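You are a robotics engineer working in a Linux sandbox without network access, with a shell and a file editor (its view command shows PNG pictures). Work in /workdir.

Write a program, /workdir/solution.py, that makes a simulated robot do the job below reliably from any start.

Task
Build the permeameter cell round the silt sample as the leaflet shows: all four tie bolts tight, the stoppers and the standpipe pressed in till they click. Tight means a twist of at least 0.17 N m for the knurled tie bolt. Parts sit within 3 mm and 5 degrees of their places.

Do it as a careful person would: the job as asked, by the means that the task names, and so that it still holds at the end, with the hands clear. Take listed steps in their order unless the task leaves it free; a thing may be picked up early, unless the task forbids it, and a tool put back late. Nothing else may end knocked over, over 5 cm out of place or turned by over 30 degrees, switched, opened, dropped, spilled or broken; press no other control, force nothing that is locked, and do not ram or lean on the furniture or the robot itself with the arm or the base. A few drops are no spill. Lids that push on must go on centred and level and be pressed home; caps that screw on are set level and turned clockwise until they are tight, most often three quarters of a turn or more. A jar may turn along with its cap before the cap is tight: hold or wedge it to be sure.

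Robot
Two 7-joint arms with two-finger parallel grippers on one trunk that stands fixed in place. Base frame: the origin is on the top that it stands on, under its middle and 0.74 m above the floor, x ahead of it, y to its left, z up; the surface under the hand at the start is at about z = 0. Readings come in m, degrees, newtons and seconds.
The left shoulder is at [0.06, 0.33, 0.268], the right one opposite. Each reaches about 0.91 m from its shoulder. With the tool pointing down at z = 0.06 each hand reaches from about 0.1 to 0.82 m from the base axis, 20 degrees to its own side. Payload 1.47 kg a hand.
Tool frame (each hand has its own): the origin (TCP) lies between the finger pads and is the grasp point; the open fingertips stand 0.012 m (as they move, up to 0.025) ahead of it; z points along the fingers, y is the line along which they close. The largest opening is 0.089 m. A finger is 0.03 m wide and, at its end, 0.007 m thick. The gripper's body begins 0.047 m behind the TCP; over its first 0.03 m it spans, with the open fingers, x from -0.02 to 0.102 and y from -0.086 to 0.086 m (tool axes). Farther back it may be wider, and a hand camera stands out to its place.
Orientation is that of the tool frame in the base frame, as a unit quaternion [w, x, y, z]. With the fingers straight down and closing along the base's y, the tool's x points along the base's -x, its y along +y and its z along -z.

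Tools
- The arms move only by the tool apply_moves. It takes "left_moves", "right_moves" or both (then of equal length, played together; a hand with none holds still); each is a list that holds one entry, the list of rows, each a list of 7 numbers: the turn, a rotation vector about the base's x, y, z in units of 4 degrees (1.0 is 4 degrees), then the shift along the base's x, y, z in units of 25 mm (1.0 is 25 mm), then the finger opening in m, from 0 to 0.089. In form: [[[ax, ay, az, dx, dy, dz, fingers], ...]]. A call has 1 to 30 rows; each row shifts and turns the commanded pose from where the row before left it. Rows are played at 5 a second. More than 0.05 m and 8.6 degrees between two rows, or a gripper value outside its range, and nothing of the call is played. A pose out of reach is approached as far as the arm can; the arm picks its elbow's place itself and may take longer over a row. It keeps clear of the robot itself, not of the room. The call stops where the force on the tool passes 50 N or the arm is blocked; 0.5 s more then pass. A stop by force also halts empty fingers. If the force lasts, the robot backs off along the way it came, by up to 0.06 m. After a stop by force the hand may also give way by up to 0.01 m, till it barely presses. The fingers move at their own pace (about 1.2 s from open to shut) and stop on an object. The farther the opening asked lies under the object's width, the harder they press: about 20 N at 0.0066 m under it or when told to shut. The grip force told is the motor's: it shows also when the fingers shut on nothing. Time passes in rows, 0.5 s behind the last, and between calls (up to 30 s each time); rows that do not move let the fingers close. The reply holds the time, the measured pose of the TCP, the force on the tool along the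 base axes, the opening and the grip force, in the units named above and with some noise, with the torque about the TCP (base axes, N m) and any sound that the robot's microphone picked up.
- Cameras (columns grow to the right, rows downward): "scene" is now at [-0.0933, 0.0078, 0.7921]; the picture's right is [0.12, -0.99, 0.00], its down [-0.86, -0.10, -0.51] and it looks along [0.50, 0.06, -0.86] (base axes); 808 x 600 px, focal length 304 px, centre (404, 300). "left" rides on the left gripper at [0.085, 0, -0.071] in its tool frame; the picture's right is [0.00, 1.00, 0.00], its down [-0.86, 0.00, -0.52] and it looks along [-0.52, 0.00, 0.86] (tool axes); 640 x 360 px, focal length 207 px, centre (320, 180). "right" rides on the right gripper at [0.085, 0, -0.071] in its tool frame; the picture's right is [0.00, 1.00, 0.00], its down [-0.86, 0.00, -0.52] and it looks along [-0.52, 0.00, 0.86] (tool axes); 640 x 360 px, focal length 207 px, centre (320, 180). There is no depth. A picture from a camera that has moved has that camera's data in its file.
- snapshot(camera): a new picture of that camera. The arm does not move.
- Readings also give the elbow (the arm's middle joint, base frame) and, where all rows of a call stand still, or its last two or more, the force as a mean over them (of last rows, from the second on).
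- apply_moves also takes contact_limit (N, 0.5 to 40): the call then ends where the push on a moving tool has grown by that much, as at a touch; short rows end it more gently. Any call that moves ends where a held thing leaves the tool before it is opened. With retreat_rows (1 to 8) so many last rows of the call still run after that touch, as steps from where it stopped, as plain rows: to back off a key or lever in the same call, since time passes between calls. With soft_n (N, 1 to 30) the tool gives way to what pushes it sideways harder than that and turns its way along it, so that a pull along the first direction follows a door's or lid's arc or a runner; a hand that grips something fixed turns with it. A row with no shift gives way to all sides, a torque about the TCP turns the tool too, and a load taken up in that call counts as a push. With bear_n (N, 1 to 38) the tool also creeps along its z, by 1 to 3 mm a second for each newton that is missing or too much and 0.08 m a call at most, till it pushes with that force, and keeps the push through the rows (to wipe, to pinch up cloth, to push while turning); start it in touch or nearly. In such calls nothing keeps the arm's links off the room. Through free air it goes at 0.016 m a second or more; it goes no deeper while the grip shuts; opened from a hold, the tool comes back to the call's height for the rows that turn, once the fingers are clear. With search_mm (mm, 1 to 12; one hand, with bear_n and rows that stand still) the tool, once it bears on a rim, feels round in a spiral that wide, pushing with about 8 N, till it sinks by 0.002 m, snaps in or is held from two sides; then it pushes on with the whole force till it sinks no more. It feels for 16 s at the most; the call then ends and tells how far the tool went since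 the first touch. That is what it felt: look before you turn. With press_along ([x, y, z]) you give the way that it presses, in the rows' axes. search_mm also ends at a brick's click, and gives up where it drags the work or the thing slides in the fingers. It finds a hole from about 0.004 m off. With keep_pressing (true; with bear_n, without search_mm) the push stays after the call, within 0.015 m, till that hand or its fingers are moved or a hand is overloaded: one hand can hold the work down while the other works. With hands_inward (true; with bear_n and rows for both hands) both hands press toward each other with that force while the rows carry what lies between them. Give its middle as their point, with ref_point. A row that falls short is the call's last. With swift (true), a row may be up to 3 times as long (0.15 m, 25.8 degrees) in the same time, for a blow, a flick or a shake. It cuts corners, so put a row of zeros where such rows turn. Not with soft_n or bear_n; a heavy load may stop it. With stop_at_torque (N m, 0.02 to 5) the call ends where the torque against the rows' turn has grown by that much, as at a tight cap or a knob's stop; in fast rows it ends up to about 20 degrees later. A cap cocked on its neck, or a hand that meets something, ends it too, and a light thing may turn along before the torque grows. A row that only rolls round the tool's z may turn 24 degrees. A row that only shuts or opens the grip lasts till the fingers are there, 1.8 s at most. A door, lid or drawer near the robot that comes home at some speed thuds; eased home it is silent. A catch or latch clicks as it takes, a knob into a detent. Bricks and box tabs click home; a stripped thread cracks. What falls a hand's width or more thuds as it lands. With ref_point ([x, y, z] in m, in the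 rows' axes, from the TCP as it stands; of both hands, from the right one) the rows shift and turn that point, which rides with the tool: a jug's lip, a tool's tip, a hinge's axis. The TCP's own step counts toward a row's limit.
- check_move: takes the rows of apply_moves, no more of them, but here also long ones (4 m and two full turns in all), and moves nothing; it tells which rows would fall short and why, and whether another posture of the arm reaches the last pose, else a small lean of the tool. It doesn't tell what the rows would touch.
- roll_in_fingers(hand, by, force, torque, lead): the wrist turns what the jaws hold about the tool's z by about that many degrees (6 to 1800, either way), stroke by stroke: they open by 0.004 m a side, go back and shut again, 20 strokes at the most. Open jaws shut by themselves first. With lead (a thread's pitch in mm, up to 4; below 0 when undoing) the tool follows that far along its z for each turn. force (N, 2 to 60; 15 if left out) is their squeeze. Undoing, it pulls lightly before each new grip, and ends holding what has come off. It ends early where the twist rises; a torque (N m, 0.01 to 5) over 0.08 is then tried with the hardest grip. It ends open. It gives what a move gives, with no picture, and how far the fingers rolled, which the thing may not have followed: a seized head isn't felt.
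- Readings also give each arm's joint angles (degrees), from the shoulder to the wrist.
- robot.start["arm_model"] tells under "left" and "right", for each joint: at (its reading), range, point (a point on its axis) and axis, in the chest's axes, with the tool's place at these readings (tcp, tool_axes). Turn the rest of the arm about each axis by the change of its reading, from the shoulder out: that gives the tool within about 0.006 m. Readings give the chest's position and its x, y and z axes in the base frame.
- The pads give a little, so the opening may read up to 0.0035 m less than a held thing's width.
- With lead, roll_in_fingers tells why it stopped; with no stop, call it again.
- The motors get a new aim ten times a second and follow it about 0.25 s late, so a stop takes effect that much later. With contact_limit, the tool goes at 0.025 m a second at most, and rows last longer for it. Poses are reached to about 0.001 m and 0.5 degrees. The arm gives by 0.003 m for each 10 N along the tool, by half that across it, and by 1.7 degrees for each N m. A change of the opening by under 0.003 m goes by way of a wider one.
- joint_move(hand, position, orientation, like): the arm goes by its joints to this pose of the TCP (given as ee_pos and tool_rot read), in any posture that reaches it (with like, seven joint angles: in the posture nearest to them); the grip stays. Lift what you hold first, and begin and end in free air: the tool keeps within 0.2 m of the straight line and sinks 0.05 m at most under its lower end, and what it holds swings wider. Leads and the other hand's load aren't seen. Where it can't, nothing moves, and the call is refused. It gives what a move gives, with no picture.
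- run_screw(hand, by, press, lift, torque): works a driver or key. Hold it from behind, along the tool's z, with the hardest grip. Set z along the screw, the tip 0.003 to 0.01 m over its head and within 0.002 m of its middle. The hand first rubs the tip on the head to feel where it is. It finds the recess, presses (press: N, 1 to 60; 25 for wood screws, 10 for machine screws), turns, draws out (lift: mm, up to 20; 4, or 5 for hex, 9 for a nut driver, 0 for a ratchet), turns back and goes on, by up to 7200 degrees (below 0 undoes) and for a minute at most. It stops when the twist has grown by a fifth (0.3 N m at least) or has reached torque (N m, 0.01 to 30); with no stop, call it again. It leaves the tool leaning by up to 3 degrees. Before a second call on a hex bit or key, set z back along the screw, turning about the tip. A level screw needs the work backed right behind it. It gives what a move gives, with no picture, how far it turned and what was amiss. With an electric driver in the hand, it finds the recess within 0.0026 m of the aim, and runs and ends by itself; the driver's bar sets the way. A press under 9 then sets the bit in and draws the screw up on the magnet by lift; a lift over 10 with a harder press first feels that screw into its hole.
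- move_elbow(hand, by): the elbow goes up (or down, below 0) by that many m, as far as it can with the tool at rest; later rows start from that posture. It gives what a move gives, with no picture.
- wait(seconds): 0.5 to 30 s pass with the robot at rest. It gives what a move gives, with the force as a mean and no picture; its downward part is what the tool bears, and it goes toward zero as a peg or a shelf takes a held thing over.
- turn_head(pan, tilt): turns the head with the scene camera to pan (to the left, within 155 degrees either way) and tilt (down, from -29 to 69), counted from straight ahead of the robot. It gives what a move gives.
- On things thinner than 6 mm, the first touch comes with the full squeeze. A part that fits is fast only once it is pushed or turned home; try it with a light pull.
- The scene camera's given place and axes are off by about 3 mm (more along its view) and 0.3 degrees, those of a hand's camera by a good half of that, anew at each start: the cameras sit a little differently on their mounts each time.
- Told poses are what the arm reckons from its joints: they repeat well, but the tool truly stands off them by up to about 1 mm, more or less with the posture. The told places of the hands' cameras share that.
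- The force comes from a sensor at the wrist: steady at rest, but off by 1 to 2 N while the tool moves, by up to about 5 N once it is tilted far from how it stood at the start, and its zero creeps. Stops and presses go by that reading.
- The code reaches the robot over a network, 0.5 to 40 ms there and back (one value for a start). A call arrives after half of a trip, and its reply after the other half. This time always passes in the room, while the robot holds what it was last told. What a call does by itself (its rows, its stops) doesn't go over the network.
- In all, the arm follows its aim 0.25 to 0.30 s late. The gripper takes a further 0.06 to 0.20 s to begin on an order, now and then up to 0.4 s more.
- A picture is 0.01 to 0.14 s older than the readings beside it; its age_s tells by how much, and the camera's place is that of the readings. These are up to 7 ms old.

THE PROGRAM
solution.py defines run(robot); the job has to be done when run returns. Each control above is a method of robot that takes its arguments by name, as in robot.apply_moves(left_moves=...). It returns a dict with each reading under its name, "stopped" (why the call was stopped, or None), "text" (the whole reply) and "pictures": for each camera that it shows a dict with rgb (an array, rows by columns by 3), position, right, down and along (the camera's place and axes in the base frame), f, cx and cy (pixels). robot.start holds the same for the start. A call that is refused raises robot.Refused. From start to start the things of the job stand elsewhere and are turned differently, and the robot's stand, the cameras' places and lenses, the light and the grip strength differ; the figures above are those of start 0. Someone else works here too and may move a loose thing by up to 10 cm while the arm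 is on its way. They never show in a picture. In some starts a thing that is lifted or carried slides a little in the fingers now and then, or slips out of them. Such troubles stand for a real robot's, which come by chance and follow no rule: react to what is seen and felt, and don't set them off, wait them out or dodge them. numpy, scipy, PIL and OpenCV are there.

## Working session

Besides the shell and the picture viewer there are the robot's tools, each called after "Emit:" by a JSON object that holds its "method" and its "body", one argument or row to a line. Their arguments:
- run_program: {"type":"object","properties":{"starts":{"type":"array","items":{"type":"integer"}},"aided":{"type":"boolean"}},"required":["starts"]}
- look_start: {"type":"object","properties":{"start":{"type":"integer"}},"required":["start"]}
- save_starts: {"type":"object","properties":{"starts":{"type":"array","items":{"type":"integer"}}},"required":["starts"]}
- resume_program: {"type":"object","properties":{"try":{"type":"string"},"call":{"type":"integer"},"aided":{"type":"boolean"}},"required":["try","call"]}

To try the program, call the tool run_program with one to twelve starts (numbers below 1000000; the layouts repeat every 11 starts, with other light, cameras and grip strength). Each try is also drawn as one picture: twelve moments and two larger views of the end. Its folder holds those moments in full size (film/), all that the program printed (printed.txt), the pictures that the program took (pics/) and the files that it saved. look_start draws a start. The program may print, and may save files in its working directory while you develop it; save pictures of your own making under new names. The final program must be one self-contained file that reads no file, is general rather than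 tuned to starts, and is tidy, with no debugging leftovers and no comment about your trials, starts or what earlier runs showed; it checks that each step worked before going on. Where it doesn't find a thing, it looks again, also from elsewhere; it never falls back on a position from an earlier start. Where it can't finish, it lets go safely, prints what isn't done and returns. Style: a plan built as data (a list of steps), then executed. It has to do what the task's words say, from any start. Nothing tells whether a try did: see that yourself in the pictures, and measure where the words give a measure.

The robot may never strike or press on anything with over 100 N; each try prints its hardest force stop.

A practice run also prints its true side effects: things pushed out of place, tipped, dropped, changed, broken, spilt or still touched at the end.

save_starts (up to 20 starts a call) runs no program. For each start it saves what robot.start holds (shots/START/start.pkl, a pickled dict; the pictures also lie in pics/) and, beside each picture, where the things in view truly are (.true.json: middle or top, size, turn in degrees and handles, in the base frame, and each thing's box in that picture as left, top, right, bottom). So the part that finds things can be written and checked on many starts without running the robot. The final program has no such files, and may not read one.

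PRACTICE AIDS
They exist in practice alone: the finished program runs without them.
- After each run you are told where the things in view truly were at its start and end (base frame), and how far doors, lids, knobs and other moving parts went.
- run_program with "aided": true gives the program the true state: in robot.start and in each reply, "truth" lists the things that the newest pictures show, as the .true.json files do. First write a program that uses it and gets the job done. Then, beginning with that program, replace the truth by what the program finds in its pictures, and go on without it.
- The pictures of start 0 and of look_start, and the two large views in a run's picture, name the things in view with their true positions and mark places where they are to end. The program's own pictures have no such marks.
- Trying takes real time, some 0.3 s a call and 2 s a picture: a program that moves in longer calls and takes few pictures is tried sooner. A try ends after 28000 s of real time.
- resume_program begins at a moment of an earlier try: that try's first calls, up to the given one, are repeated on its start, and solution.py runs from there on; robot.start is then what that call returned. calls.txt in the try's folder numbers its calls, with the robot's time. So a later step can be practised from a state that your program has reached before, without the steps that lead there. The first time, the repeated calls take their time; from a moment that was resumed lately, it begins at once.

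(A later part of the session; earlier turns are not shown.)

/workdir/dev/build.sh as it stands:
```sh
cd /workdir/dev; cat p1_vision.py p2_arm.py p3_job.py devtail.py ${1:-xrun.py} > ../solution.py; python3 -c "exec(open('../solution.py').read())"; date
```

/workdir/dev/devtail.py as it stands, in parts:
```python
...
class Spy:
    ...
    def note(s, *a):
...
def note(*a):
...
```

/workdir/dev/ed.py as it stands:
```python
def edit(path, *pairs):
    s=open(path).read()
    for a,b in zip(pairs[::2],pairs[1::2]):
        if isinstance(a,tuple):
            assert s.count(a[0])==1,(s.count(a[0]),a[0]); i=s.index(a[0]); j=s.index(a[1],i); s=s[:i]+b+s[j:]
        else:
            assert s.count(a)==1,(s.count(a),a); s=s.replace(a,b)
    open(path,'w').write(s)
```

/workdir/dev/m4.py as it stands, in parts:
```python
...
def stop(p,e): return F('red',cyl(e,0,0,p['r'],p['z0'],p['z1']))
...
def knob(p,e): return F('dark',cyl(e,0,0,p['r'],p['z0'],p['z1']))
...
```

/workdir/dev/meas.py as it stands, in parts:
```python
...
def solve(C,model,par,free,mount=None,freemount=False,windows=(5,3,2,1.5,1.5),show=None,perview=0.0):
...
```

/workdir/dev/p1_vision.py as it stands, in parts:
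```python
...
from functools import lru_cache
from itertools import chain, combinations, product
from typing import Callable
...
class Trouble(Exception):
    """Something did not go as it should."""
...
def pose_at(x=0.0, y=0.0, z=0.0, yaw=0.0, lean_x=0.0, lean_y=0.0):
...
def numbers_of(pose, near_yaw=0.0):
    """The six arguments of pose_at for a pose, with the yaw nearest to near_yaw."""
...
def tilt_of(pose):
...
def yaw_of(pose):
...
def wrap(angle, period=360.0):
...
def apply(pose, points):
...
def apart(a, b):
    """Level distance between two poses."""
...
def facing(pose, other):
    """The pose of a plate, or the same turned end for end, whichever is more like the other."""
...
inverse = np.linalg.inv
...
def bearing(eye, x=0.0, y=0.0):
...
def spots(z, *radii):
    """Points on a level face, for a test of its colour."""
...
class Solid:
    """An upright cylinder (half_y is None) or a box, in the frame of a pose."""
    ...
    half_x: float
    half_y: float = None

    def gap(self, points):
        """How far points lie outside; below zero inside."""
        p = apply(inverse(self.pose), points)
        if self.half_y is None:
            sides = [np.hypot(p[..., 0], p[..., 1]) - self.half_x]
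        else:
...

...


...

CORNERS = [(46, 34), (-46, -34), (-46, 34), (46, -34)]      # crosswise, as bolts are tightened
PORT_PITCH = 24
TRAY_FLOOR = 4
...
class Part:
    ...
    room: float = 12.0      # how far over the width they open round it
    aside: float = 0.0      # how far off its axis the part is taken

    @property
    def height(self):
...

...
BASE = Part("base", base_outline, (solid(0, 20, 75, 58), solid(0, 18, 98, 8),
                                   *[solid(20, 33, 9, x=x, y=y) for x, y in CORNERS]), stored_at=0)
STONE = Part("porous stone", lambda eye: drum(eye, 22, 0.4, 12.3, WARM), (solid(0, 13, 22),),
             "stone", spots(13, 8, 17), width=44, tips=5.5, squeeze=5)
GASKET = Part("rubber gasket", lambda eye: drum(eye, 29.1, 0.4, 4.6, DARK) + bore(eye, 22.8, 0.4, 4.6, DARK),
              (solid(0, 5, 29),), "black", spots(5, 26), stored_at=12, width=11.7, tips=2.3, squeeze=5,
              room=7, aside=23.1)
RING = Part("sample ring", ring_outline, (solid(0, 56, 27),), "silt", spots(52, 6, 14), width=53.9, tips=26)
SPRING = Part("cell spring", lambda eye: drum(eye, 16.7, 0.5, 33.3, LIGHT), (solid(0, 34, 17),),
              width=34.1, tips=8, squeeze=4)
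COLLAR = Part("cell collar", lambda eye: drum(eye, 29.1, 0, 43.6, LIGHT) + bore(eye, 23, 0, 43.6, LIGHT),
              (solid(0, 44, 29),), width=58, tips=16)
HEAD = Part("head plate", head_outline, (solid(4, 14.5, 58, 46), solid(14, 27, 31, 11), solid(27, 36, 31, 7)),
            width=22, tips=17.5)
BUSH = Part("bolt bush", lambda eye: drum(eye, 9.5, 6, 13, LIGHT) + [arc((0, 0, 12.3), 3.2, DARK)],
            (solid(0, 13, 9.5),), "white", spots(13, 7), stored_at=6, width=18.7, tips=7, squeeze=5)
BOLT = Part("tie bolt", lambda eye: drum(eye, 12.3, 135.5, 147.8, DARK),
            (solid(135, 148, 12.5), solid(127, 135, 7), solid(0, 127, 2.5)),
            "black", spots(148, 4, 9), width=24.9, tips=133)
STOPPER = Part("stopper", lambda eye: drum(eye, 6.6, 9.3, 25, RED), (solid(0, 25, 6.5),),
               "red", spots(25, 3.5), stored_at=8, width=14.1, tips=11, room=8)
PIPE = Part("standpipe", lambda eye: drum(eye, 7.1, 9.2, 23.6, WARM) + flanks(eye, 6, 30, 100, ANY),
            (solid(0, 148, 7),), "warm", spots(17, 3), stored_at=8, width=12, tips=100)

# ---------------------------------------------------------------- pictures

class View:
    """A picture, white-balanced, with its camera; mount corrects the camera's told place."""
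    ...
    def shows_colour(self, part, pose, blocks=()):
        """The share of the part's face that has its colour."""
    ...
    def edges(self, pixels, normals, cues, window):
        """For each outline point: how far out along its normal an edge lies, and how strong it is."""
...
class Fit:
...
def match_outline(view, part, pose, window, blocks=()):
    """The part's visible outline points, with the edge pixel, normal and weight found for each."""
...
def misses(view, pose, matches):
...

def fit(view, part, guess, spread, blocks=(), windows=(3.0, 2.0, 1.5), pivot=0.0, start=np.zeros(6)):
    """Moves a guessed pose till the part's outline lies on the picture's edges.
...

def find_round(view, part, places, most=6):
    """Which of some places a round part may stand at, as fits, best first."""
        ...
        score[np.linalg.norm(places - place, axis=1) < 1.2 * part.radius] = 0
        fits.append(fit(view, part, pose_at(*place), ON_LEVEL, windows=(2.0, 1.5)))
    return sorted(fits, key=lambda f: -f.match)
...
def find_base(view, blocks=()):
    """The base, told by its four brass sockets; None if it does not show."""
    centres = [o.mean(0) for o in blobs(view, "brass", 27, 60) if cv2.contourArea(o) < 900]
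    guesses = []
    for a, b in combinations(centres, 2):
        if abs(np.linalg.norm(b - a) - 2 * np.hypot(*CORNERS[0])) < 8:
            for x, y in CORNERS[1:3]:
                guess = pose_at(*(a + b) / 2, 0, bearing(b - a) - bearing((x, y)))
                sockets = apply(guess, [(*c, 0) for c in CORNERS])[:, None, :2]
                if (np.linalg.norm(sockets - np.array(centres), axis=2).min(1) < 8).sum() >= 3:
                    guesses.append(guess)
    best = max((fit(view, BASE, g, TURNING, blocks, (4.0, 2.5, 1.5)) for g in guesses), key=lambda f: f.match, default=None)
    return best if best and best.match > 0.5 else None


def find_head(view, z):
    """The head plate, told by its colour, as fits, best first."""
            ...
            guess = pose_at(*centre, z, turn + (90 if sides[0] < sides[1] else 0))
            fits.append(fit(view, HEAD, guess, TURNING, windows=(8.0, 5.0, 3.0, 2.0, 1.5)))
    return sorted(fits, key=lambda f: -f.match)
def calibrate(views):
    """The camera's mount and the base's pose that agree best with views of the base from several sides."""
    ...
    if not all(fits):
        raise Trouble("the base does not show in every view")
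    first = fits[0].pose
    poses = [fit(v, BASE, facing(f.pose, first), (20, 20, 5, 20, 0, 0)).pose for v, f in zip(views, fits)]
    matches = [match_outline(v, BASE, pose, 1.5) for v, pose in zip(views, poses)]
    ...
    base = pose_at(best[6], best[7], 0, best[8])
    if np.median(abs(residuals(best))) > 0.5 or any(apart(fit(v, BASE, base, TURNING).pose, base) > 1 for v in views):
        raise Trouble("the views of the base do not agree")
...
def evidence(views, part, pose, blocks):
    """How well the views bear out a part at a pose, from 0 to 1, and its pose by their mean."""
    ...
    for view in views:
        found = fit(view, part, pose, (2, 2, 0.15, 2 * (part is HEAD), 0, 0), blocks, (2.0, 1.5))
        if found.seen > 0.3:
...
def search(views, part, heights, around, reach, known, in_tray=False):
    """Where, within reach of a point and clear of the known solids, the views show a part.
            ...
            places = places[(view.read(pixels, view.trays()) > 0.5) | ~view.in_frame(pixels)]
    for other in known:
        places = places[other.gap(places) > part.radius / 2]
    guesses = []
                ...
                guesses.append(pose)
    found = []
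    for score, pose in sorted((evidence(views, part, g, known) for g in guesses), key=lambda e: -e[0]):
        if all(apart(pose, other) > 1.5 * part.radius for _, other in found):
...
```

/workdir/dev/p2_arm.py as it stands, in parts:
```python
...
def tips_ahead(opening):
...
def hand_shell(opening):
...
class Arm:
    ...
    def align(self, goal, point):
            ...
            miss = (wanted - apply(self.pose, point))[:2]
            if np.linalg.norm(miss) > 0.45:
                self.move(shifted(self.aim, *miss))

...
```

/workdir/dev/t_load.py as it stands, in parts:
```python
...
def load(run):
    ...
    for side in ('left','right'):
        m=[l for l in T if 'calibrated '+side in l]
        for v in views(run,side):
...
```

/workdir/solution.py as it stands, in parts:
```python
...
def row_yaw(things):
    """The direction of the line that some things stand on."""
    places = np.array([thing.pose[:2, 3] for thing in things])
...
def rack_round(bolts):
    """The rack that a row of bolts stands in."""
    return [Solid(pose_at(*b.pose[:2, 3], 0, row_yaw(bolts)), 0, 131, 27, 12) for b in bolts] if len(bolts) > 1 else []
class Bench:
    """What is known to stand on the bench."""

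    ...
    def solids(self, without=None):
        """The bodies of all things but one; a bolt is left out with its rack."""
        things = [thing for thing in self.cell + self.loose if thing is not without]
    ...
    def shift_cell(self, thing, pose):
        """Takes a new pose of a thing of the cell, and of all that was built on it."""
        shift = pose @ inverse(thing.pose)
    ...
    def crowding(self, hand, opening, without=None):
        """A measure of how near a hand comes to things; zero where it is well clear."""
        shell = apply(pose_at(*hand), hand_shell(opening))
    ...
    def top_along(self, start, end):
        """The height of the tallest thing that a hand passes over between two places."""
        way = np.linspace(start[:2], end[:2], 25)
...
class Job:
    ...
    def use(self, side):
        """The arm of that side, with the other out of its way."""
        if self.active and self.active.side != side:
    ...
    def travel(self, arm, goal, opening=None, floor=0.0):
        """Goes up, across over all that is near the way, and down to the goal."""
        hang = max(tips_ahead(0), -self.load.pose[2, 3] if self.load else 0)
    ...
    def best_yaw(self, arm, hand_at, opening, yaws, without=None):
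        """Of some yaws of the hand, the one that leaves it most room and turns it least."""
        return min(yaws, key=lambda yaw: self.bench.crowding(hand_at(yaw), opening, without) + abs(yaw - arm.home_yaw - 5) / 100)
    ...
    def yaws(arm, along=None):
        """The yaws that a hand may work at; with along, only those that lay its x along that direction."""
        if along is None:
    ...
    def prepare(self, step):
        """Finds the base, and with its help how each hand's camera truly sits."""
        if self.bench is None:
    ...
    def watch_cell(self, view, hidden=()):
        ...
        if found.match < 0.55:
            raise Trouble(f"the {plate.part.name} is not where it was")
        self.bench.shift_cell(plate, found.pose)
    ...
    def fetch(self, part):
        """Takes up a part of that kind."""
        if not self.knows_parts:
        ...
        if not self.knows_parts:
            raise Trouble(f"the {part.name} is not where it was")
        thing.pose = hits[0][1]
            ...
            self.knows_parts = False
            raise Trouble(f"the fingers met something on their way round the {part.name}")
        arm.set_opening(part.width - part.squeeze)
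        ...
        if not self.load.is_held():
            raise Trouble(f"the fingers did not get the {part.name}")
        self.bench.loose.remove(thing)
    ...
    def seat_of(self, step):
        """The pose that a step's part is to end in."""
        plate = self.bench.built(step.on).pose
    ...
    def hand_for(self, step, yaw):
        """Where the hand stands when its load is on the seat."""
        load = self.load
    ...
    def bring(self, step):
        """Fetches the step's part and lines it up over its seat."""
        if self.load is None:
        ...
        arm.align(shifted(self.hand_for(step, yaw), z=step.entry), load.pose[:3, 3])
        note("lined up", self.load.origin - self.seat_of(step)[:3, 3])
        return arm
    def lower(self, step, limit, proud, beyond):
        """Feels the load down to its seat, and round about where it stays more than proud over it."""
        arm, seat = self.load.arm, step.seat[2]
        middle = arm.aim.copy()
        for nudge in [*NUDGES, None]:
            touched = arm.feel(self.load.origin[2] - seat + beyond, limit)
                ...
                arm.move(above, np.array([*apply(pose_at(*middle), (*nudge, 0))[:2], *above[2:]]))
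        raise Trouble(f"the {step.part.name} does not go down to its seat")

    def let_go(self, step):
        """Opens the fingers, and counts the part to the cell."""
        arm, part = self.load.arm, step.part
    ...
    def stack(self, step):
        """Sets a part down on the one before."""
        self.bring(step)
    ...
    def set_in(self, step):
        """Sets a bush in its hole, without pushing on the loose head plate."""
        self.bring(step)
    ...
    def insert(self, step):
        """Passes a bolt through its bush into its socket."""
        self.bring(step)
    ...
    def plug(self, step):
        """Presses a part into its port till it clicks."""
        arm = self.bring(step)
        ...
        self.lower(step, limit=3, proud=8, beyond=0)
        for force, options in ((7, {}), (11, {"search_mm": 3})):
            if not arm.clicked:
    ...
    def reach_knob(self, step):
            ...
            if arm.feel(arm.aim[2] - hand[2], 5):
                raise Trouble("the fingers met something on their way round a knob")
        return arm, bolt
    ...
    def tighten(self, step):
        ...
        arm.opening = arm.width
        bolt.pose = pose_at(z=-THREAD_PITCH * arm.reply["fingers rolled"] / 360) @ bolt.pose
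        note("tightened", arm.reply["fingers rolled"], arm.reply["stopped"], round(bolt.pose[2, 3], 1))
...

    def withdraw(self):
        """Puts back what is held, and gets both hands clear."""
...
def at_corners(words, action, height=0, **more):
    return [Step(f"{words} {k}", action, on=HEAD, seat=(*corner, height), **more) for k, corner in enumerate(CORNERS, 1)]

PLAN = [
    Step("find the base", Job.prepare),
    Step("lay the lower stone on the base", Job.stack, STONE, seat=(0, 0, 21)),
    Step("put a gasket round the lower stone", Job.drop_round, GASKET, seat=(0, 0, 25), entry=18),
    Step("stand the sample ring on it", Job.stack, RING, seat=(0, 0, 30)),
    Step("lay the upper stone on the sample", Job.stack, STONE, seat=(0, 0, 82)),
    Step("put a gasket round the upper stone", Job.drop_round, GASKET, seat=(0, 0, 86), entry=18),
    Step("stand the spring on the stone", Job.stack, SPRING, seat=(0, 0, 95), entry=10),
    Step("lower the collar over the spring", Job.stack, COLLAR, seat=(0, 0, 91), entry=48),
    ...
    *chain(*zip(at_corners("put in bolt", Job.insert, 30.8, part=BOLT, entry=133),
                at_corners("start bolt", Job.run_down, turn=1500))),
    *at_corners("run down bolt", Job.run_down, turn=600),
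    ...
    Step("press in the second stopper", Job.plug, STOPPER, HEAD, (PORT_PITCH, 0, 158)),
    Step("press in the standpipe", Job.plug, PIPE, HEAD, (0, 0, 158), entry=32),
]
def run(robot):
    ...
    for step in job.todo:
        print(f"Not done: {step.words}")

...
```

```bash
cd /workdir/dev; cat > t_tmp2.py <<'E'
from t_load import *
for run in sys.argv[1:]:
    print('==',run); H=None
    for l,v in load(run):
        t=[t for t in (v.truth if v else None) or [] if 'head' in t['name']]
        if t: H=t[0]
        if l.startswith('STEP'): st=l[5:]
        if l.startswith('cell head'):
            a=nums(l); out=[]
            for z in (129,130,131):
                f=fit(v,HEAD,pose_at(a[0],a[1],z,a[3]),(2,2,0.1,1,0,0),windows=(3,2,1.5)); out.append(f.pose[:2,3]-1000*np.array(H['centre'][:2]))
            d=(v.eye-f.pose[:3,3])[:2]; d/=np.linalg.norm(d)
            print(v.n,st[-14:],'free z',a[2],'true',H['centre'],H['tilt'],'fresh' if t else 'old','toward eye',np.round([o@d for o in out],1),'across',round(float(d[0]*out[1][1]-d[1]*out[1][0]),1))
E
python3 t_tmp2.py 018_start27 018_start28; grep -h "placed\|close look" ../runs/018_start2[78]/trace.txt | sed 's/np.float64//g; s/array//g; s/ \+/ /g' | cut -c1-120 | sed 's/\] (\[.*//' | sort -s -k2,2 | cut -c1-110
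```

```text
== 018_start27
197 set in bush 1 free z 130.86 true [0.475, 0.167, 0.149] 0 fresh toward eye [-1.1 -0.7 -0.6] across -1.3
214 set in bush 2 free z 130.56 true [0.475, 0.167, 0.149] 0 fresh toward eye [-0.9 -0.1  0.7] across -1.0
230 set in bush 3 free z 130.49 true [0.475, 0.167, 0.149] 0 fresh toward eye [-0.2  0.   0.2] across -0.5
250 set in bush 4 free z 130.41 true [0.475, 0.167, 0.149] 0 fresh toward eye [-2.  -1.1 -0.3] across -0.6
270 put in bolt 1 free z 130.68 true [0.475, 0.167, 0.149] 0 fresh toward eye [-1.2 -1.1 -0.9] across -0.2
289 put in bolt 2 free z 129.17 true [0.475, 0.167, 0.149] 0 fresh toward eye [-1.2 -0.8 -0.3] across -1.3
308 put in bolt 3 free z 129.52 true [0.475, 0.167, 0.149] 0 fresh toward eye [0.4 0.6 0.8] across -1.5
326 put in bolt 4 free z 129.54 true [0.475, 0.167, 0.149] 0 fresh toward eye [-1.6 -1.2 -0.8] across -1.5
386  first stopper free z 130.03 true [0.475, 0.167, 0.148] 0 fresh toward eye [-0.6 -0.4 -0.2] across -0.0
402 second stopper free z 129.81 true [0.475, 0.167, 0.148] 0 fresh toward eye [-2.2 -1.4 -1.1] across -0.3
424  the standpipe free z 129.13 true [0.475, 0.167, 0.148] 0 fresh toward eye [-1.2 -1.  -0.8] across -1.1
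== 018_start28
272 set in bush 1 free z 130.99 true [0.486, 0.047, 0.149] 0 fresh toward eye [0.2 0.5 0.7] across 0.2
325 set in bush 2 free z 130.94 true [0.486, 0.047, 0.149] 0 fresh toward eye [-0.8 -0.4 -0.2] across 0.3
341 set in bush 3 free z 130.45 true [0.486, 0.047, 0.149] 0 fresh toward eye [-1.1 -0.3  0.4] across 0.9
355 set in bush 4 free z 130.9 true [0.486, 0.047, 0.149] 0 fresh toward eye [-0.5 -0.2 -0. ] across 0.8
371 put in bolt 1 free z 129.73 true [0.486, 0.047, 0.149] 0 fresh toward eye [-0.9 -0.4 -0. ] across 0.2
390 put in bolt 2 free z 130.26 true [0.486, 0.047, 0.149] 0 fresh toward eye [0.3 0.5 0.7] across 0.3
405 put in bolt 3 free z 129.05 true [0.486, 0.047, 0.149] 0 fresh toward eye [-0.6 -0.1  0.3] across 0.6
422 put in bolt 4 free z 130.15 true [0.486, 0.047, 0.149] 0 fresh toward eye [0.1 0.2 0.3] across 0.7
510  first stopper free z 130.49 true [0.485, 0.046, 0.149] 2 fresh toward eye [-0.2  0.1  0.3] across 0.3
524 second stopper free z 132.38 true [0.485, 0.046, 0.149] 2 fresh toward eye [-0.6 -0.3  0.2] across -0.1
539  the standpipe free z 131.13 true [0.484, 0.046, 0.149] 2 fresh toward eye [0.4 0.6 0.8] across 0.7
 # close look porous stone [((0.71), ([577.64, -29.19, 4. , 0. ]), 0.8)] (([ 578.41, -29.4 , 32.94, -172.5 , 0
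 # close look rubber gasket [((0.73), ([499.31, -29.67, 12. , 0. ]), 1.1)] (([523.51, -29.72, 39.21, -89.54, 0
 # close look rubber gasket [((0.7), ([499.14, -30.01, 12. , 0. ]), 1.1)] (([523.29, -30. , 39.21, -89.54, 0. 
 # close look sample ring [((0.56), ([417.1 , -29.53, 4. , 0. ]), 1.7)] (([ 418.35, -30.71, 51.99, -172.5 , 0.
 # close look porous stone [((0.7), ([ 577.93, -132.51, 4. , 0. ]), 1.2)] (([ 578.82, -133.32, 32.94, -172.5 ,
 # close look rubber gasket [((0.67), ([ 500.09, -133.54, 12. , 0. ]), 1.2)] (([ 524.35, -133.53, 39.21, -89.5
 # close look cell spring [((0.74), ([ 418.09, -134.54, 4. , 0. ]), 1.2)] (([ 419.23, -134.68, 36.41, -172.5 ,
 # close look cell collar [((0.74), ([339.61, -83.46, 4. , 0. ]), 1.2)] (([ 340.83, -83.36, 41.23, -172.5 , 0.
 # close look head plate [((0.66), ([566.58, 416.75, 4. , 90.8 ]), 0.4)] (([566.99, 416.73, 46.46, 270.82, 0. 
 # close look bolt bush [((0.75), ([478.08, 335. , 6. , 0. ]), 0.5)] (([478.34, 334.55, 38. , 187.5 , 0. , 0. 
 # close look bolt bush [((0.73), ([477.69, 388.83, 6. , 0. ]), 0.5)] (([477.5 , 388.41, 38. , 187.5 , 0. , 0.
 # close look bolt bush [((0.73), ([476.88, 443.04, 6. , 0. ]), 0.6)] (([476.81, 442.39, 38. , 187.5 , 0. , 0.
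 # close look bolt bush [((0.73), ([475.91, 496.86, 6. , 0. ]), 0.6)] (([476.07, 496.29, 38. , 187.5 , 0. , 0.
 # close look tie bolt [((0.66), ([344.7, 332.8, 4. , 0. ]), 0.8)] (([344.91, 333.56, 161.89, 180. , 0. , 0. ]
 # close look tie bolt [((0.74), ([344.07, 386.64, 4. , 0. ]), 0.8)] (([344.52, 387.3 , 161.89, 180. , 0. , 0.
 # close look tie bolt [((0.71), ([343.63, 440.75, 4. , 0. ]), 0.5)] (([344.04, 441.04, 161.89, 180. , 0. , 0.
 # close look tie bolt [((0.6), ([343.07, 494.98, 4. , 0. ]), 0.7)] (([343.64, 494.57, 161.89, 187.5 , 0. , 0.
 # close look stopper [((0.75), ([418.52, 355.07, 8. , 0. ]), 0.4)] (([418.36, 354.76, 43.97, 187.5 , 0. , 0. 
 # close look stopper [((0.75), ([417.02, 414.08, 8. , 0. ]), 0.6)] (([417.51, 414.48, 43.97, 135. , 0. , 0. ]
 # close look standpipe [((0.68), ([416.58, 474.73, 8. , 0. ]), 0.2)] (([416.47, 474.61, 132.92, 187.5 , 0. , 
 # close look porous stone [((0.75), ([ 597.29, -169.4 , 4. , 0. ]), 0.5)] (([ 597.62, -169.03, 32.94, -172.5 
 # close look rubber gasket [((0.71), ([ 518.99, -167.63, 12. , 0. ]), 0.5)] (([ 542.5 , -168.33, 39.21, -90.9
 # close look sample ring [((0.6), ([ 437.73, -166.37, 4. , 0. ]), 0.5)] (([ 437.53, -166.86, 51.99, -172.5 , 
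 # close look porous stone [((0.75), ([ 595.84, -273.04, 4. , 0. ]), 0.2)] (([ 595.83, -273.26, 32.94, -172.5 
 # close look rubber gasket [((0.66), ([ 516.89, -271.43, 12. , 0. ]), 0.8)] (([ 540.8 , -272.05, 39.21, -90.9
 # close look cell spring [((0.75), ([ 435.35, -270.48, 4. , 0. ]), 0.4)] (([ 435.7 , -270.75, 36.41, -172.5 ,
 # close look cell collar [((0.69), ([ 358.35, -217.29, 4. , 0. ]), 0.4)] (([ 358.72, -217.47, 41.23, -172.5 ,
 # close look head plate [] (([576.23, 367.92, 46.46, -94.09, 0. , 0. ]), 0.0)
 # close look head plate [((0.64), ([575.79, 367.53, 4. , 85.98]), 0.6)] (([575.99, 368.05, 46.46, -94.02, 0. 
 # close look bolt bush [((0.49), ([477.81, 292.67, 0. , 0. ]), 1.6)] (([ 479.41, 292.67, 32. , -172.5 , 0. , 
 # close look bolt bush [((0.73), ([480.02, 292.98, 4. , 0. ]), 0.5)] (([ 480.54, 292.94, 36. , -172.5 , 0. , 
 # close look bolt bush [((0.53), ([481.67, 346.19, 0. , 0. ]), 2.1)] (([ 483.37, 347.49, 32. , -172.5 , 0. , 
 # close look bolt bush [((0.73), ([483.61, 346.73, 4. , 0. ]), 0.6)] (([ 484.24, 346.75, 36. , -172.5 , 0. , 
 # close look bolt bush [((0.73), ([487.37, 400.56, 4. , 0. ]), 0.9)] (([ 488.17, 400.91, 36. , -172.5 , 0. , 
 # close look bolt bush [((0.75), ([491.19, 454.18, 4. , 0. ]), 1.3)] (([ 492.08, 455.12, 36. , -172.5 , 0. , 
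 # close look tie bolt [((0.57), ([344.74, 302.57, 0. , 0. ]), 1.8)] (([ 342.9 , 302.65, 157.89, -180. , 0. , 
 # close look tie bolt [((0.65), ([351.35, 356.07, 4. , 0. ]), 0.5)] (([ 351.75, 356.38, 161.89, -187.5 , 0. ,
 # close look tie bolt [((0.66), ([355.29, 410.18, 4. , 0. ]), 0.7)] (([ 355.84, 409.81, 161.89, -180. , 0. , 
 # close look tie bolt [((0.6), ([359.16, 463.95, 4. , 0. ]), 0.5)] (([ 359.31, 463.48, 161.89, -172.5 , 0. , 
 # close look stopper [((0.75), ([421.92, 317.68, 4. , 0. ]), 1.0)] (([ 420.96, 318.07, 39.97, -172.5 , 0. , 0
 # close look stopper [((0.75), ([423.09, 317.8 , 8. , 0. ]), 0.4)] (([ 422.7 , 317.71, 43.97, -172.5 , 0. , 0
 # close look stopper [((0.75), ([427.08, 376.99, 8. , 0. ]), 0.8)] (([ 427.18, 377.82, 43.97, -232.5 , 0. , 0
 # close look standpipe [((0.57), ([431.22, 437.32, 8. , 0. ]), 0.6)] (([ 431.3 , 437.87, 132.92, -172.5 , 0. 
 # placed porous stone [-0.94 0.25 -0.01 0. ] 0.91 1.0 [-2.06 -0.37 1.75 0. 1.11 4.09] 0.91
 # placed rubber gasket [ 0.43 0.31 -0.01 0. ] 0.82 0.95 [ 0.46 0.32 -0.08 0. 0.37 0.08] 0.83
 # placed sample ring [-0.47 -0.47 0.06 0. ] 0.76 1.0 [-0.93 2.67 0.79 0. 3.13 0.42] 0.81
 # placed porous stone [-0.5 -0.92 0.03 0. ] 0.67 1.0 [-0.76 -4. 3.54 0. 2.06 -0.1 ] 0.81
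 # placed rubber gasket [-0.23 0.02 -0.06 0. ] 0.86 0.93 [-0.09 0.33 -0.78 0. -0.02 -0.01] 0.86
 # placed cell spring [-0.89 0.57 0. 0. ] 0.53 1.0 [-0.54 2.97 -4.77 0. 3.38 0.12] 0.64
 # placed cell collar [-1. -0.73 -0.03 0. ] 0.6 1.0 [-0.78 -0.61 -0.47 0. -0.19 -0.37] 0.62
 # placed head plate [-1.57 0.78 -0.2 -0.27] 0.86 0.77 [-0.39 0.76 -1.86 -0.2 -0.08 -0.54] 0.89
 # placed bolt bush [-1.05 -0.32 -0.01 0. ] 0.91 1.0 [-0.81 0.13 -0.69 0. 0.73 -0.04] 0.91
 # placed bolt bush [-0.96 -0.17 0. 0. ] 0.97 1.0 [-0.95 -0.03 0.06 0. 1.12 -0.13] 1.0
 # placed bolt bush [ 0.11 0.84 -0. 0. ] 0.83 1.0 [-0.07 1.29 -0.69 0. 0.36 0.53] 0.82
 # placed bolt bush [-0.04 -0.06 0. 0. ] 1.0 1.0 [-0.01 -0.05 0.33 0. 0.88 0.55] 1.0
 # placed stopper [0.29 0.29 0.01 0. ] 1.0 1.0 [ 1.4 -0.33 1.7 0. 0.13 -0.75] 1.0
 # placed stopper [1.69 0.45 0.01 0. ] 0.9 1.0 [ 2.64 -0.25 1.54 0. -0.48 -0.49] 0.95
 # placed standpipe [0.67 0.3 0.01 0. ] 0.76 1.0 [ 0.25 1.58 2.55 0. 4.85 -0.1 ] 0.93
 # placed porous stone [-0.37 0.54 0.01 0. ] 0.82 1.0 [-1.32 0.43 1.75 0. -0.99 0.81] 0.91
 # placed rubber gasket [-0.28 -0.45 -0.08 0. ] 0.76 0.95 [ 0.26 -0.84 -1.42 0. -0.24 -0.13] 0.78
 # placed sample ring [-0.17 -0.17 0.04 0. ] 0.77 1.0 [ 0.29 -2.14 0.8 0. -2.06 -0.44] 0.8
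 # placed porous stone [-0.52 0.49 0.01 0. ] 0.65 1.0 [-1.64 1.42 1.87 0. -0.31 -0.45] 0.75
 # placed rubber gasket [ 0.34 -0.12 -0.09 0. ] 0.77 0.94 [ 0.62 -0.88 -1.74 0. -0.09 -0.16] 0.84
 # placed cell spring [ 0.09 0.38 -0.01 0. ] 0.6 1.0 [ 0.55 -0.65 -2.21 0. -0.72 -0.62] 0.6
 # placed cell collar [-0.23 -0.92 -0.06 0. ] 0.65 1.0 [-0.27 -1.26 -0.29 0. -0.75 0.19] 0.67
 # placed head plate [-0.57 -0.03 -0.13 0.26] 0.81 0.77 [ 0.2 -0.01 -1.01 0.24 0.18 -0.35] 0.89
 # placed bolt bush [-0.83 -0.54 0. 0. ] 0.79 1.0 [-0.85 -0.5 0.19 0. 0.61 -0.49] 0.79
 # placed bolt bush [0.28 0.55 0. 0. ] 0.97 1.0 [ 0.19 0.4 -0.04 0. -0.76 0.44] 0.97
 # placed bolt bush [-1.13 0.78 0.01 0. ] 1.0 1.0 [-1.39 1.11 1.21 0. -1.12 -0.89] 1.0
 # placed bolt bush [ 0.48 -2.3 0.01 0. ] 0.58 1.0 [-0.25 -1.01 2.97 0. 0.43 -0.28] 0.66
 # placed stopper [1.59 0.5 0.01 0. ] 0.86 1.0 [-0.11 1.13 2.27 0. -0.43 1.46] 0.95
 # placed stopper [1.29 0.17 0.01 0. ] 1.0 1.0 [-0.08 0.61 1.85 0. -0.82 1.1 ] 1.0
 # placed standpipe [1.71 1.37 0. 0. ] 0.63 1.0 [0.45 1.18 0.08 0. 1.43 2.41] 0.73
```

```bash
cd /workdir/dev; cp p1_vision.py p1_old.py; cp p3_job.py p3_old.py; python3 - <<'E'
from ed import edit
edit('p1_vision.py',
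"""    aside: float = 0.0      # how far off its axis the part is taken
""","""    aside: float = 0.0      # how far off its axis the part is taken
    feeler: float = 4.0     # the opening at which the fingertips meet its top
""",
'"stone", spots(13, 8, 17), width=44, tips=5.5, squeeze=5)','"stone", spots(13, 8, 17), width=44, tips=2.5, squeeze=5, feeler=30)',
"""tips=2.3, squeeze=5,
              room=7, aside=23.1)""","""tips=-3.5, squeeze=5,
              room=7, aside=23.1, feeler=49)""",
'"silt", spots(52, 6, 14), width=53.9, tips=26)','"silt", spots(52, 6, 14), width=53.9, tips=26,\n            feeler=46)',
'width=34.1, tips=8, squeeze=4)','width=34.1, tips=8, squeeze=4, feeler=25)',
'width=58, tips=16)','width=58, tips=16, feeler=48)',
'stored_at=6, width=18.7, tips=7, squeeze=5)','stored_at=6, width=18.7, tips=6.7, squeeze=5)',
("def fit(view, part, guess","def find_round"),'''def fit(views, part, guess, spread, blocks=(), windows=(3.0, 2.0, 1.5), pivot=0.0):
    """Moves a guessed pose till the part's outline lies on the pictures' edges.

    spread is how far each of the six numbers may be off, in the guess's frame and about a
    point that lies pivot up the part's axis.
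    """
    spread = np.array(spread, float)
    free, change = np.flatnonzero(spread), np.zeros(6)

    def posed(numbers):
        return guess @ pose_at(z=pivot) @ pose_at(*numbers) @ pose_at(z=-pivot)

    def missed(numbers):
        return np.concatenate([misses(view, posed(numbers), m) for view, m in matches])

    for window in windows:
        matches = [(view, m) for view in views if (m := match_outline(view, part, posed(change), window, blocks))]
        if not matches:
            return Fit(guess, 0.0, 0.0)
        miss, strength = missed(change), np.concatenate([m[3] for _, m in matches])
        slopes = np.stack([missed(change + 0.1 * np.eye(6)[k]) - miss for k in free], 1) / 0.1
        step, prior = np.zeros(len(free)), (0.8 / spread[free]) ** 2
        for scale in np.geomspace(window, 0.4, 6):
            weight = strength / (1 + ((miss + slopes @ step) / scale) ** 2)
            step = -np.linalg.solve(slopes.T @ (weight[:, None] * slopes) + np.diag(prior),
                                    slopes.T @ (weight * miss) + prior * change[free])
        change[free] += step
    match = np.mean(strength * (abs(miss + slopes @ step) < 0.9))
    return Fit(posed(change), float(match), sum(m[4] for _, m in matches) / len(views))


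def slide_of(view, part, pose):
    """How far below a pose a held part shows."""
    fits = [fit([view], part, pose @ pose_at(z=-down), (0.25, 0.25, 1.5, 0, 0, 0), windows=(2.0, 1.5)) for down in (0, 3, 6, 9)]
    best = max(fits, key=lambda f: f.match + 0.13 * (f is fits[0]))
    return -(inverse(pose) @ best.pose)[2, 3]


''',
"fits.append(fit(view, part, pose_at(*place)","fits.append(fit([view], part, pose_at(*place)",
"best = max((fit(view, BASE,","best = max((fit([view], BASE,",
"fits.append(fit(view, HEAD,","fits.append(fit([view], HEAD,",
"poses = [fit(v, BASE,","poses = [fit([v], BASE,",
"apart(fit(v, BASE,","apart(fit([v], BASE,",
"found = fit(view, part, pose, (2, 2, 0.15, 2","found = fit([view], part, pose, (2, 2, 0.15, 2",
("    for other in known:\n        places","    found = []\n    for score"),'''    guesses = []
    for z in heights:
        free = places * [1, 1, 0]
        for other in known:
            if other.top > z + 2:
                free = free[other.gap(free + [0, 0, other.top]) > part.radius / 2]
        for view in views:
            for found in find_head(view, z) if part is HEAD else find_round(view, part, free + [0, 0, z]):
                pose = pose_at(*found.pose[:2, 3], z, yaw_of(found.pose))
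                if found.match > 0.3 and all(np.linalg.norm(pose - g) > 1.5 for g in guesses):
                    guesses.append(pose)
''',
"""    half_y: float = None

""","""    half_y: float = None

    @property
    def top(self):
        return self.pose[2, 3] + self.high

""",
"from itertools import chain, combinations, product","from itertools import chain, combinations, cycle, islice",
)
edit('p2_arm.py',
"""            if np.linalg.norm(miss) > 0.45:
                self.move(shifted(self.aim, *miss))""","""            if np.linalg.norm(miss) > 0.55:
                self.move(shifted(self.aim, *0.65 * miss))      # short moves overshoot""",
)
E
cat > p3_job.py <<'E'


# ---------------------------------------------------------------- the bench

EASIEST_FIRST = [HEAD, RING, STONE, STOPPER, BUSH, BOLT, PIPE, GASKET, SPRING, COLLAR]


@dataclass(eq=False)
class Thing:
    part: Part
    pose: np.ndarray
    sure: bool = True           # whether its height and lean are known
    failed: tuple = ()          # the yaws at which a hand did not get it
    step: "Step" = None         # the step that built it in

    @property
    def body(self):
        return self.part.body(self.pose)

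    @property
    def is_stored(self):
        return abs(self.pose[2, 3] - self.part.stored_at) < 2.5 and tilt_of(self.pose) < 5


def bodies(things):
    return [s for thing in things for s in thing.body]


def nearest(values, value):
    return min(values, key=lambda v: abs(v - value))


def row_yaw(things):
    """The direction of the line that some things stand on."""
    places = np.array([thing.pose[:2, 3] for thing in things])
    return bearing(np.linalg.svd(places - places.mean(0))[2][0])


def rack_round(bolts):
    """The rack that a row of bolts stands in."""
    return [Solid(pose_at(*b.pose[:2, 3], 0, row_yaw(bolts)), 0, 131, 27, 12) for b in bolts] if len(bolts) > 1 else []


class Bench:
    """What is known to stand on the bench."""

    def __init__(self, base):
        self.cell, self.loose, self.rack = [Thing(BASE, base)], [], []
        self.tray_yaw = None

    @property
    def base(self):
        return self.cell[0].pose

    def built(self, part):
        return next((thing for thing in self.cell if thing.part is part), None)

    def lying(self, part):
        return [thing for thing in self.loose if thing.part is part]

    def solids(self, without=None):
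        """The bodies of all things but one; a bolt is left out with its rack."""
        things = [thing for thing in self.cell + self.loose if thing is not without]
        return bodies(things) + ([] if without and without.part is BOLT else self.rack)

    def shift_cell(self, thing, pose):
        """Takes a new pose of a thing of the cell, and of all that was built on it."""
        shift = pose @ inverse(thing.pose)
        for other in self.cell[self.cell.index(thing):]:
            other.pose = shift @ other.pose

    def take_inventory(self, looks, wanted):
        """Finds the wanted parts in the trays, from groups of views, each with its middle."""
        self.loose = []
        for part in sorted(wanted, key=EASIEST_FIRST.index):
            known = self.solids(Thing(part, None))
            hits = [(*hit, views) for views, middle in looks
                    for hit in search(views, part, [part.stored_at], middle, 240, known, in_tray=True)]
            found = []
            for score, pose, views in sorted(hits, key=lambda hit: -hit[0]):
                if score > 0.68 and len(found) < wanted[part] and all(apart(pose, t.pose) > 1.5 * part.radius for t in found):
                    height = fit(views, part, pose, (5, 5, 5, 0, 0, 0), known).pose[2, 3]
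                    found.append(Thing(part, pose, sure=abs(height - part.stored_at) < 3.5))
                    note("   found", part.name, round(score, 2), pose[:2, 3], round(height - part.stored_at, 1))
            self.loose += found
            if part is BOLT and len(found) == len(CORNERS):
                self.rack = rack_round(found)
            if part is GASKET and len(found) == 2 and self.tray_yaw is None:
                self.tray_yaw = row_yaw(found)

    def crowding(self, hand, opening, without=None):
        """A measure of how near a hand comes to things; zero where it is well clear."""
        shell = apply(pose_at(*hand), hand_shell(opening))
        return sum(max(0.0, 10 - s.gap(shell).min()) ** 2 for s in self.solids(without))

    def top_along(self, start, end):
        """The height of the tallest thing that a hand passes over between two places."""
        way = np.linspace(start[:2], end[:2], 25)
        return max([s.top for s in self.solids() if s.gap(np.c_[way, np.full(len(way), s.top)]).min() < 115], default=0.0)


# ---------------------------------------------------------------- the job

SIDES = {"right": -1, "left": 1}
TRAY_MIDDLES = [(470, -280), (470, 280)]                # ahead of the robot, and to the left of the base
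OTHER_MIDDLES = [(470, -110), (470, 110), (600, -280), (600, 280), (470, -430), (470, 430)]
ROUND_LOOKS = [(90, -40), (30, 65), (-85, 5)]           # places of the hand: ahead of a middle, and outward
PARKED = (480, 330, 330)
NUDGES = [(1.2, 0), (-1.2, 0), (0, 1.2), (0, -1.2), (2.4, 0), (-2.4, 0), (0, 2.4), (0, -2.4)]
THREAD_PITCH, STROKE, TORQUE = 1.0, 300, 0.24
TRIES = 5


@dataclass
class Load:
    """A part in a hand."""
    arm: Arm
    thing: Thing
    taken: np.ndarray           # its pose in the hand when it was taken
    shown: float = 0.0          # how far below that the camera then showed it
    slid: float = 0.0           # how far it has slid down since

    @property
    def pose(self):
        return pose_at(z=-self.slid) @ self.taken

    @property
    def origin(self):
        return (self.arm.pose @ self.pose)[:3, 3]

    def is_held(self):
        return abs(self.arm.width - self.thing.part.width) < 2.5

    def slide_in(self, view):
        return slide_of(view, self.thing.part, self.arm.pose @ self.taken)


class Job:
    def __init__(self, robot):
        self.robot, self.todo = robot, list(PLAN)
        self.arms = {side: Arm(robot, side) for side in SIDES}
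        self.bench = self.active = self.load = self.lost_at = None

    # ---- getting about

    def use(self, side):
        """The arm of that side, with the other out of its way."""
        if self.active and self.active.side != side:
            self.park(self.active)
        self.active = self.arms[side]
        return self.active

    def side_of(self, place):
        return "left" if place[1] > self.bench.base[1, 3] else "right"

    def park(self, arm):
        x, out, z = PARKED
        y = SIDES[arm.side] * out + (self.bench.base[1, 3] if self.bench else 0)
        z = max(z, self.bench.top_along(arm.aim, (x, y)) + 45 if self.bench else 0)
        arm.move(np.array([*arm.aim[:2], max(z, arm.aim[2]), *arm.aim[3:]]), np.array([x, y, z, arm.home_yaw, 0, 0]))

    def travel(self, arm, goal, opening=None, floor=0.0):
        """Goes up, across over all that is near the way, and down to the goal."""
        hang = max(tips_ahead(0), 6 - self.load.pose[2, 3] if self.load else 0)
        level = max(self.bench.top_along(arm.aim, goal), floor) + hang + 18
        corners = [shifted(end, z=max(0.0, level - end[2])) for end in (arm.aim, goal)]
        arm.move(*corners, *[goal] * int(goal[2] < level), opening=opening, still=2)

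    def look_from(self, arm, hand, floor=0.0):
        """A view from a place, or from as far over it as leaves the hand room."""
        while self.bench.crowding(hand, arm.opening):
            hand = shifted(hand, z=20)
        self.travel(arm, hand, floor=floor)
        return arm.view()

    def look_at(self, arm, point, distance, yaw):
        place = point - apply(pose_at(yaw=yaw), CAMERA_AT + distance * CAMERA_ALONG)
        return self.look_from(arm, np.array([*place, yaw, 0, 0]))

    def look_round(self, middle):
        """Views of the bench round a place, from three sides."""
        arm = self.use(self.side_of(middle))
        places = [(np.clip(middle[0] + x, 370, 640), middle[1] + SIDES[arm.side] * out) for x, out in ROUND_LOOKS]
        return [self.look_from(arm, np.array([*place, 220, arm.home_yaw, 0, 0]), floor=160) for place in places]

    def best_yaw(self, arm, hand_at, opening, yaws, without=None):
        """Of some yaws of the hand, the one that leaves it most room and turns it least."""
        return min(yaws, key=lambda yaw: self.bench.crowding(hand_at(yaw), opening, without) + abs(yaw - arm.home_yaw - 5) / 100)

    @staticmethod
    def yaws(arm, along=None):
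        """The yaws that a hand may work at; with along, only those that lay its x along that direction."""
        if along is None:
            return list(arm.home_yaw + np.arange(-90, 91, 7.5))
        turn = wrap(along - arm.home_yaw, 180)
        return [arm.home_yaw + t for t in (turn - 180, turn, turn + 180) if abs(t) < 125]

    # ---- finding things

    def locate_base(self):
        """Finds the base roughly."""
        views = [View(picture) for picture in self.robot.start["pictures"].values()] if self.active is None else []
        for pan in (None, 0, 20, -20):
            if pan is not None:
                for arm in self.arms.values():
                    self.park(arm)
                self.robot.turn_head(pan=pan, tilt=60)
                views = [View(self.robot.snapshot(camera=c)["pictures"][c]) for c in ("scene", *SIDES)]
            fits = [found for found in map(find_base, views) if found]
            if fits:
                return max(fits, key=lambda f: f.match).pose
        raise Trouble("the base does not show")

    def prepare(self, step):
        """Finds the base, and with its help how each hand's camera truly sits."""
        self.bench = Bench(self.locate_base())
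        for arm in self.arms.values():
            self.park(arm)
        for side in SIDES:
            arm, views = self.use(side), []
            for distance, turn in ((300, 0), (220, 90), (220, -90)):
                views.append(self.look_at(arm, apply(self.bench.base, (0, 0, 25)), distance, arm.home_yaw + turn))
                found = find_base(views[-1])
                self.bench.cell[0].pose = found.pose if found else self.bench.base
            arm.mount, self.bench.cell[0].pose = calibrate(views)
            note("calibrated", side, arm.mount, numbers_of(self.bench.base))

    def wanted(self):
        """How many parts of each kind are still to be fetched."""
        return Counter(step.part for step in self.todo if step.part and step is not self.bench.cell[-1].step)

    def lacks(self, part):
        return len(self.bench.lying(part)) < self.wanted()[part]

    def middles(self, places):
        return [np.array([x, self.bench.base[1, 3] + y]) for x, y in places]

    def survey(self, step=None):
        """Finds the parts that are still to be built in: in the trays, else anywhere."""
        middles = sorted(self.middles(TRAY_MIDDLES), key=lambda m: self.side_of(m) != self.active.side)
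        looks = [(self.look_round(middle), middle) for middle in middles]
        self.bench.take_inventory(looks, self.wanted())
        for middle in [*middles, *self.middles(OTHER_MIDDLES)]:
            missing = list(filter(self.lacks, self.wanted()))
            if missing:
                views = looks.pop(0)[0] if looks else self.look_round(middle)
                for part in missing:
                    self.look_for(part, views, middle)

    def look_for(self, part, views, middle):
        """Finds parts of a kind that lie out of their places, and makes sure of them from nearer by."""
        known = self.bench.solids(Thing(part, None))
        heights = {TRAY_FLOOR, part.stored_at} | {s.top for s in bodies(self.bench.cell) if s.half_y and s.half_y > 40}
        hits = search(views, part, heights, middle, 200, known)
        note("look for", part.name, middle, [(round(s, 2), p[:3, 3]) for s, p in hits[:3]])
        for score, pose in hits[:3]:
            thing = Thing(part, pose)
            if score > 0.35 and self.lacks(part) and self.pin_down(thing):
                self.bench.loose.append(thing)

    def pin_down(self, thing):
        """Takes a thing's height and lean too, from three sides; returns whether it is there."""
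        part, place, known = thing.part, thing.pose[:3, 3], self.bench.solids(thing)
        arm = self.use(self.side_of(place))
        views = [self.look_at(arm, place + [0, 0, part.height], 175, arm.home_yaw + turn) for turn in (-75, 0, 75)]
        heights = np.arange(max(0.0, place[2] - 12), place[2] + 13, 4)
        hits = [hit for z in heights for hit in search(views, part, [z], place[:2], 18, known)[:1]]
        fits = [fit(views, part, pose, (3, 3, 3, 3 * (part is HEAD), *[6 * (part is GASKET)] * 2), known) for _, pose in hits]
        best = max(fits, key=lambda f: f.match, default=Fit(thing.pose, 0.0, 0.0))
        score = best.match * np.mean([view.shows_colour(part, best.pose, known) for view in views])
        note("pinned", part.name, numbers_of(best.pose), round(best.match, 2), round(score, 2), round(best.seen, 2))
        level = nearest((0, TRAY_FLOOR, part.stored_at), best.pose[2, 3])
        if abs(level - best.pose[2, 3]) < 1.5 and tilt_of(best.pose) < 3:
            best.pose = pose_at(*best.pose[:2, 3], level, yaw_of(best.pose))
        thing.pose, thing.sure = best.pose, True
        return score > 0.45 and best.seen > 0.4

    def find(self, part):
        """Looks for a part that was lost: near where it last was, then everywhere."""
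        if self.lost_at is not None and self.lacks(part):
            middle, self.lost_at = self.lost_at, None
            self.look_for(part, self.look_round(middle), middle)
            if self.lacks(part):
                self.survey()
        elif not self.bench.lying(part):
            self.survey()
        if not self.bench.lying(part):
            raise Trouble(f"no {part.name} is to be seen")

    def watch_cell(self, arm, view):
        """Takes the pose of the top plate of the cell from a view; where it is gone, looks for it."""
        plate = self.bench.built(HEAD) or self.bench.cell[0]
        held = self.load.thing.part.body(arm.pose @ self.load.pose)
        blocks = held + bodies(self.bench.cell[self.bench.cell.index(plate) + 1:])
        found = fit([view], plate.part, plate.pose, (2, 2, 0.05, 1 if plate.part is HEAD else 0.4, 0, 0), blocks, (4.0, 3.0, 2.0, 1.5))
        note("cell", plate.part.name, numbers_of(found.pose)[:4], numbers_of(inverse(plate.pose) @ found.pose)[:4], round(found.match, 2), round(found.seen, 2))
        if found.match > 0.55:
            return self.bench.shift_cell(plate, pose_at(*found.pose[:2, 3], plate.pose[2, 3], yaw_of(found.pose)))
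        for turn in (0, 70, -70):
            view = self.look_at(arm, apply(plate.pose, (0, 0, 25)), 260 - self.load.pose[2, 3], arm.home_yaw + turn)
            fits = find_head(view, plate.pose[2, 3]) if plate.part is HEAD else [find_base(view)]
            if fits and fits[0] and fits[0].match > 0.5:
                self.bench.shift_cell(plate, facing(fits[0].pose, plate.pose))
                break
        raise Trouble(f"the {plate.part.name} is not where it was")

    # ---- taking things

    def grasp_for(self, thing, near=None):
        """Where a hand takes a thing, and how crowded it is there; with near, at about that yaw."""
        part, arm = thing.part, self.arms[self.side_of(thing.pose[:, 3])]
        opening, (*place, _, lean_x, lean_y) = part.width + part.room, numbers_of(thing.pose)
        tips = part.tips if thing.is_stored else max(part.tips, 0.6)

        def hand_at(yaw):
            x, y, z = apply(pose_at(*place, yaw, lean_x, lean_y), (0, part.aside, 0))
            return np.array([x, y, z + tips + tips_ahead(part.width), yaw, 0, 0])

        yaws = self.yaws(arm, {HEAD: yaw_of(thing.pose), GASKET: self.bench.tray_yaw if thing.is_stored else None}.get(part))
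        yaws = [yaw for yaw in yaws if all(abs(yaw - failed) > 40 for failed in thing.failed)] or yaws
        hand = hand_at(self.best_yaw(arm, hand_at, opening, yaws, thing) if near is None else nearest(yaws, near))
        return hand, self.bench.crowding(hand, opening, thing)

    def approach(self, thing):
        """Brings a hand over a thing, and takes its place anew from there; returns whether it is still there."""
        if not thing.sure and not self.pin_down(thing):
            return False
        arm, part, known = self.use(self.side_of(thing.pose[:, 3])), thing.part, self.bench.solids(thing)
        self.travel(arm, shifted(self.grasp_for(thing)[0], z=55), part.width + part.room)
        view = arm.view()
        hits = search([view], part, [thing.pose[2, 3]], thing.pose[:2, 3], 14, known) + [evidence([view], part, thing.pose, known)]
        score, pose = max(hits, key=lambda hit: hit[0])
        note("close look", part.name, round(score, 2), numbers_of(pose)[:4], round(apart(pose, thing.pose), 1), self.grasp_for(thing))
        if score < 0.4 or apart(pose, thing.pose) > 4:
            return self.pin_down(thing) and self.travel(arm, shifted(self.grasp_for(thing)[0], z=55)) is None
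        if tilt_of(thing.pose) < 3:
            thing.pose = pose
        return True

    def reach_round(self, arm, hand, width):
        """Feels down to the place for a grip; returns how far short of it the fingers have to shut."""
        if arm.feel(arm.aim[2] - hand[2], 4):
            arm.move(shifted(arm.aim, z=tips_ahead(width) - tips_ahead(arm.opening) + 0.5))
        return arm.aim[2] - hand[2]

    def fetch(self, part):
        """Takes up a part of that kind."""
        self.find(part)
        thing = min(self.bench.lying(part), key=lambda t: (len(t.failed), round(self.grasp_for(t)[1] / 20), apart(t.pose, self.bench.base)))
        place = thing.pose[:2, 3]
        if not self.approach(thing):
            self.bench.loose.remove(thing)
            self.lost_at = place
            raise Trouble(f"the {part.name} is not where it was")
        arm = self.active
        grasp = self.grasp_for(thing, arm.aim[3])[0]
        free = thing.pose[2, 3] + part.height + tips_ahead(part.width) - grasp[2]       # the length in the fingers
        thing.sure, thing.failed = False, (*thing.failed, grasp[3])
        arm.align(shifted(grasp, z=min(free + 8, 55)), (0, 0, 0))
        if self.reach_round(arm, grasp, part.width) > min(6, free - 2):
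            raise Trouble(f"the fingers met something on their way round the {part.name}")
        arm.set_opening(part.width - part.squeeze)
        numbers = numbers_of(thing.pose)
        numbers[3] = self.bench.tray_yaw if part is RING and self.bench.tray_yaw is not None else arm.aim[3]
        x, _, z, yaw, _, lean = numbers_of(inverse(arm.pose) @ pose_at(*numbers))
        load = Load(arm, thing, pose_at(x, -part.aside, z, yaw, 0, lean))       # the fingers centre it and set it straight
        if not load.is_held():
            arm.set_opening(part.width + part.room)
            raise Trouble(f"the fingers did not get the {part.name}")
        self.load = load
        self.bench.loose.remove(thing)
        load.shown = load.slide_in(arm.view())
        note("taken", numbers_of(load.taken), arm.width, "shown", round(load.shown, 1))
        arm.move(shifted(arm.aim, z=25), pace=10)

    # ---- placing things

    def seat_of(self, step):
        """The pose that a step's part is to end in."""
        plate = self.bench.built(step.on).pose
        return pose_at(*apply(plate, (*step.seat[:2], 0))[:2], step.seat[2], yaw_of(plate))

    def hand_for(self, step, yaw):
        """Where the hand stands when its load is on the seat."""
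        load = self.load
        seat = pose_at(*self.seat_of(step)[:3, 3], yaw + yaw_of(load.pose))
        return numbers_of(seat @ inverse(load.pose), yaw)

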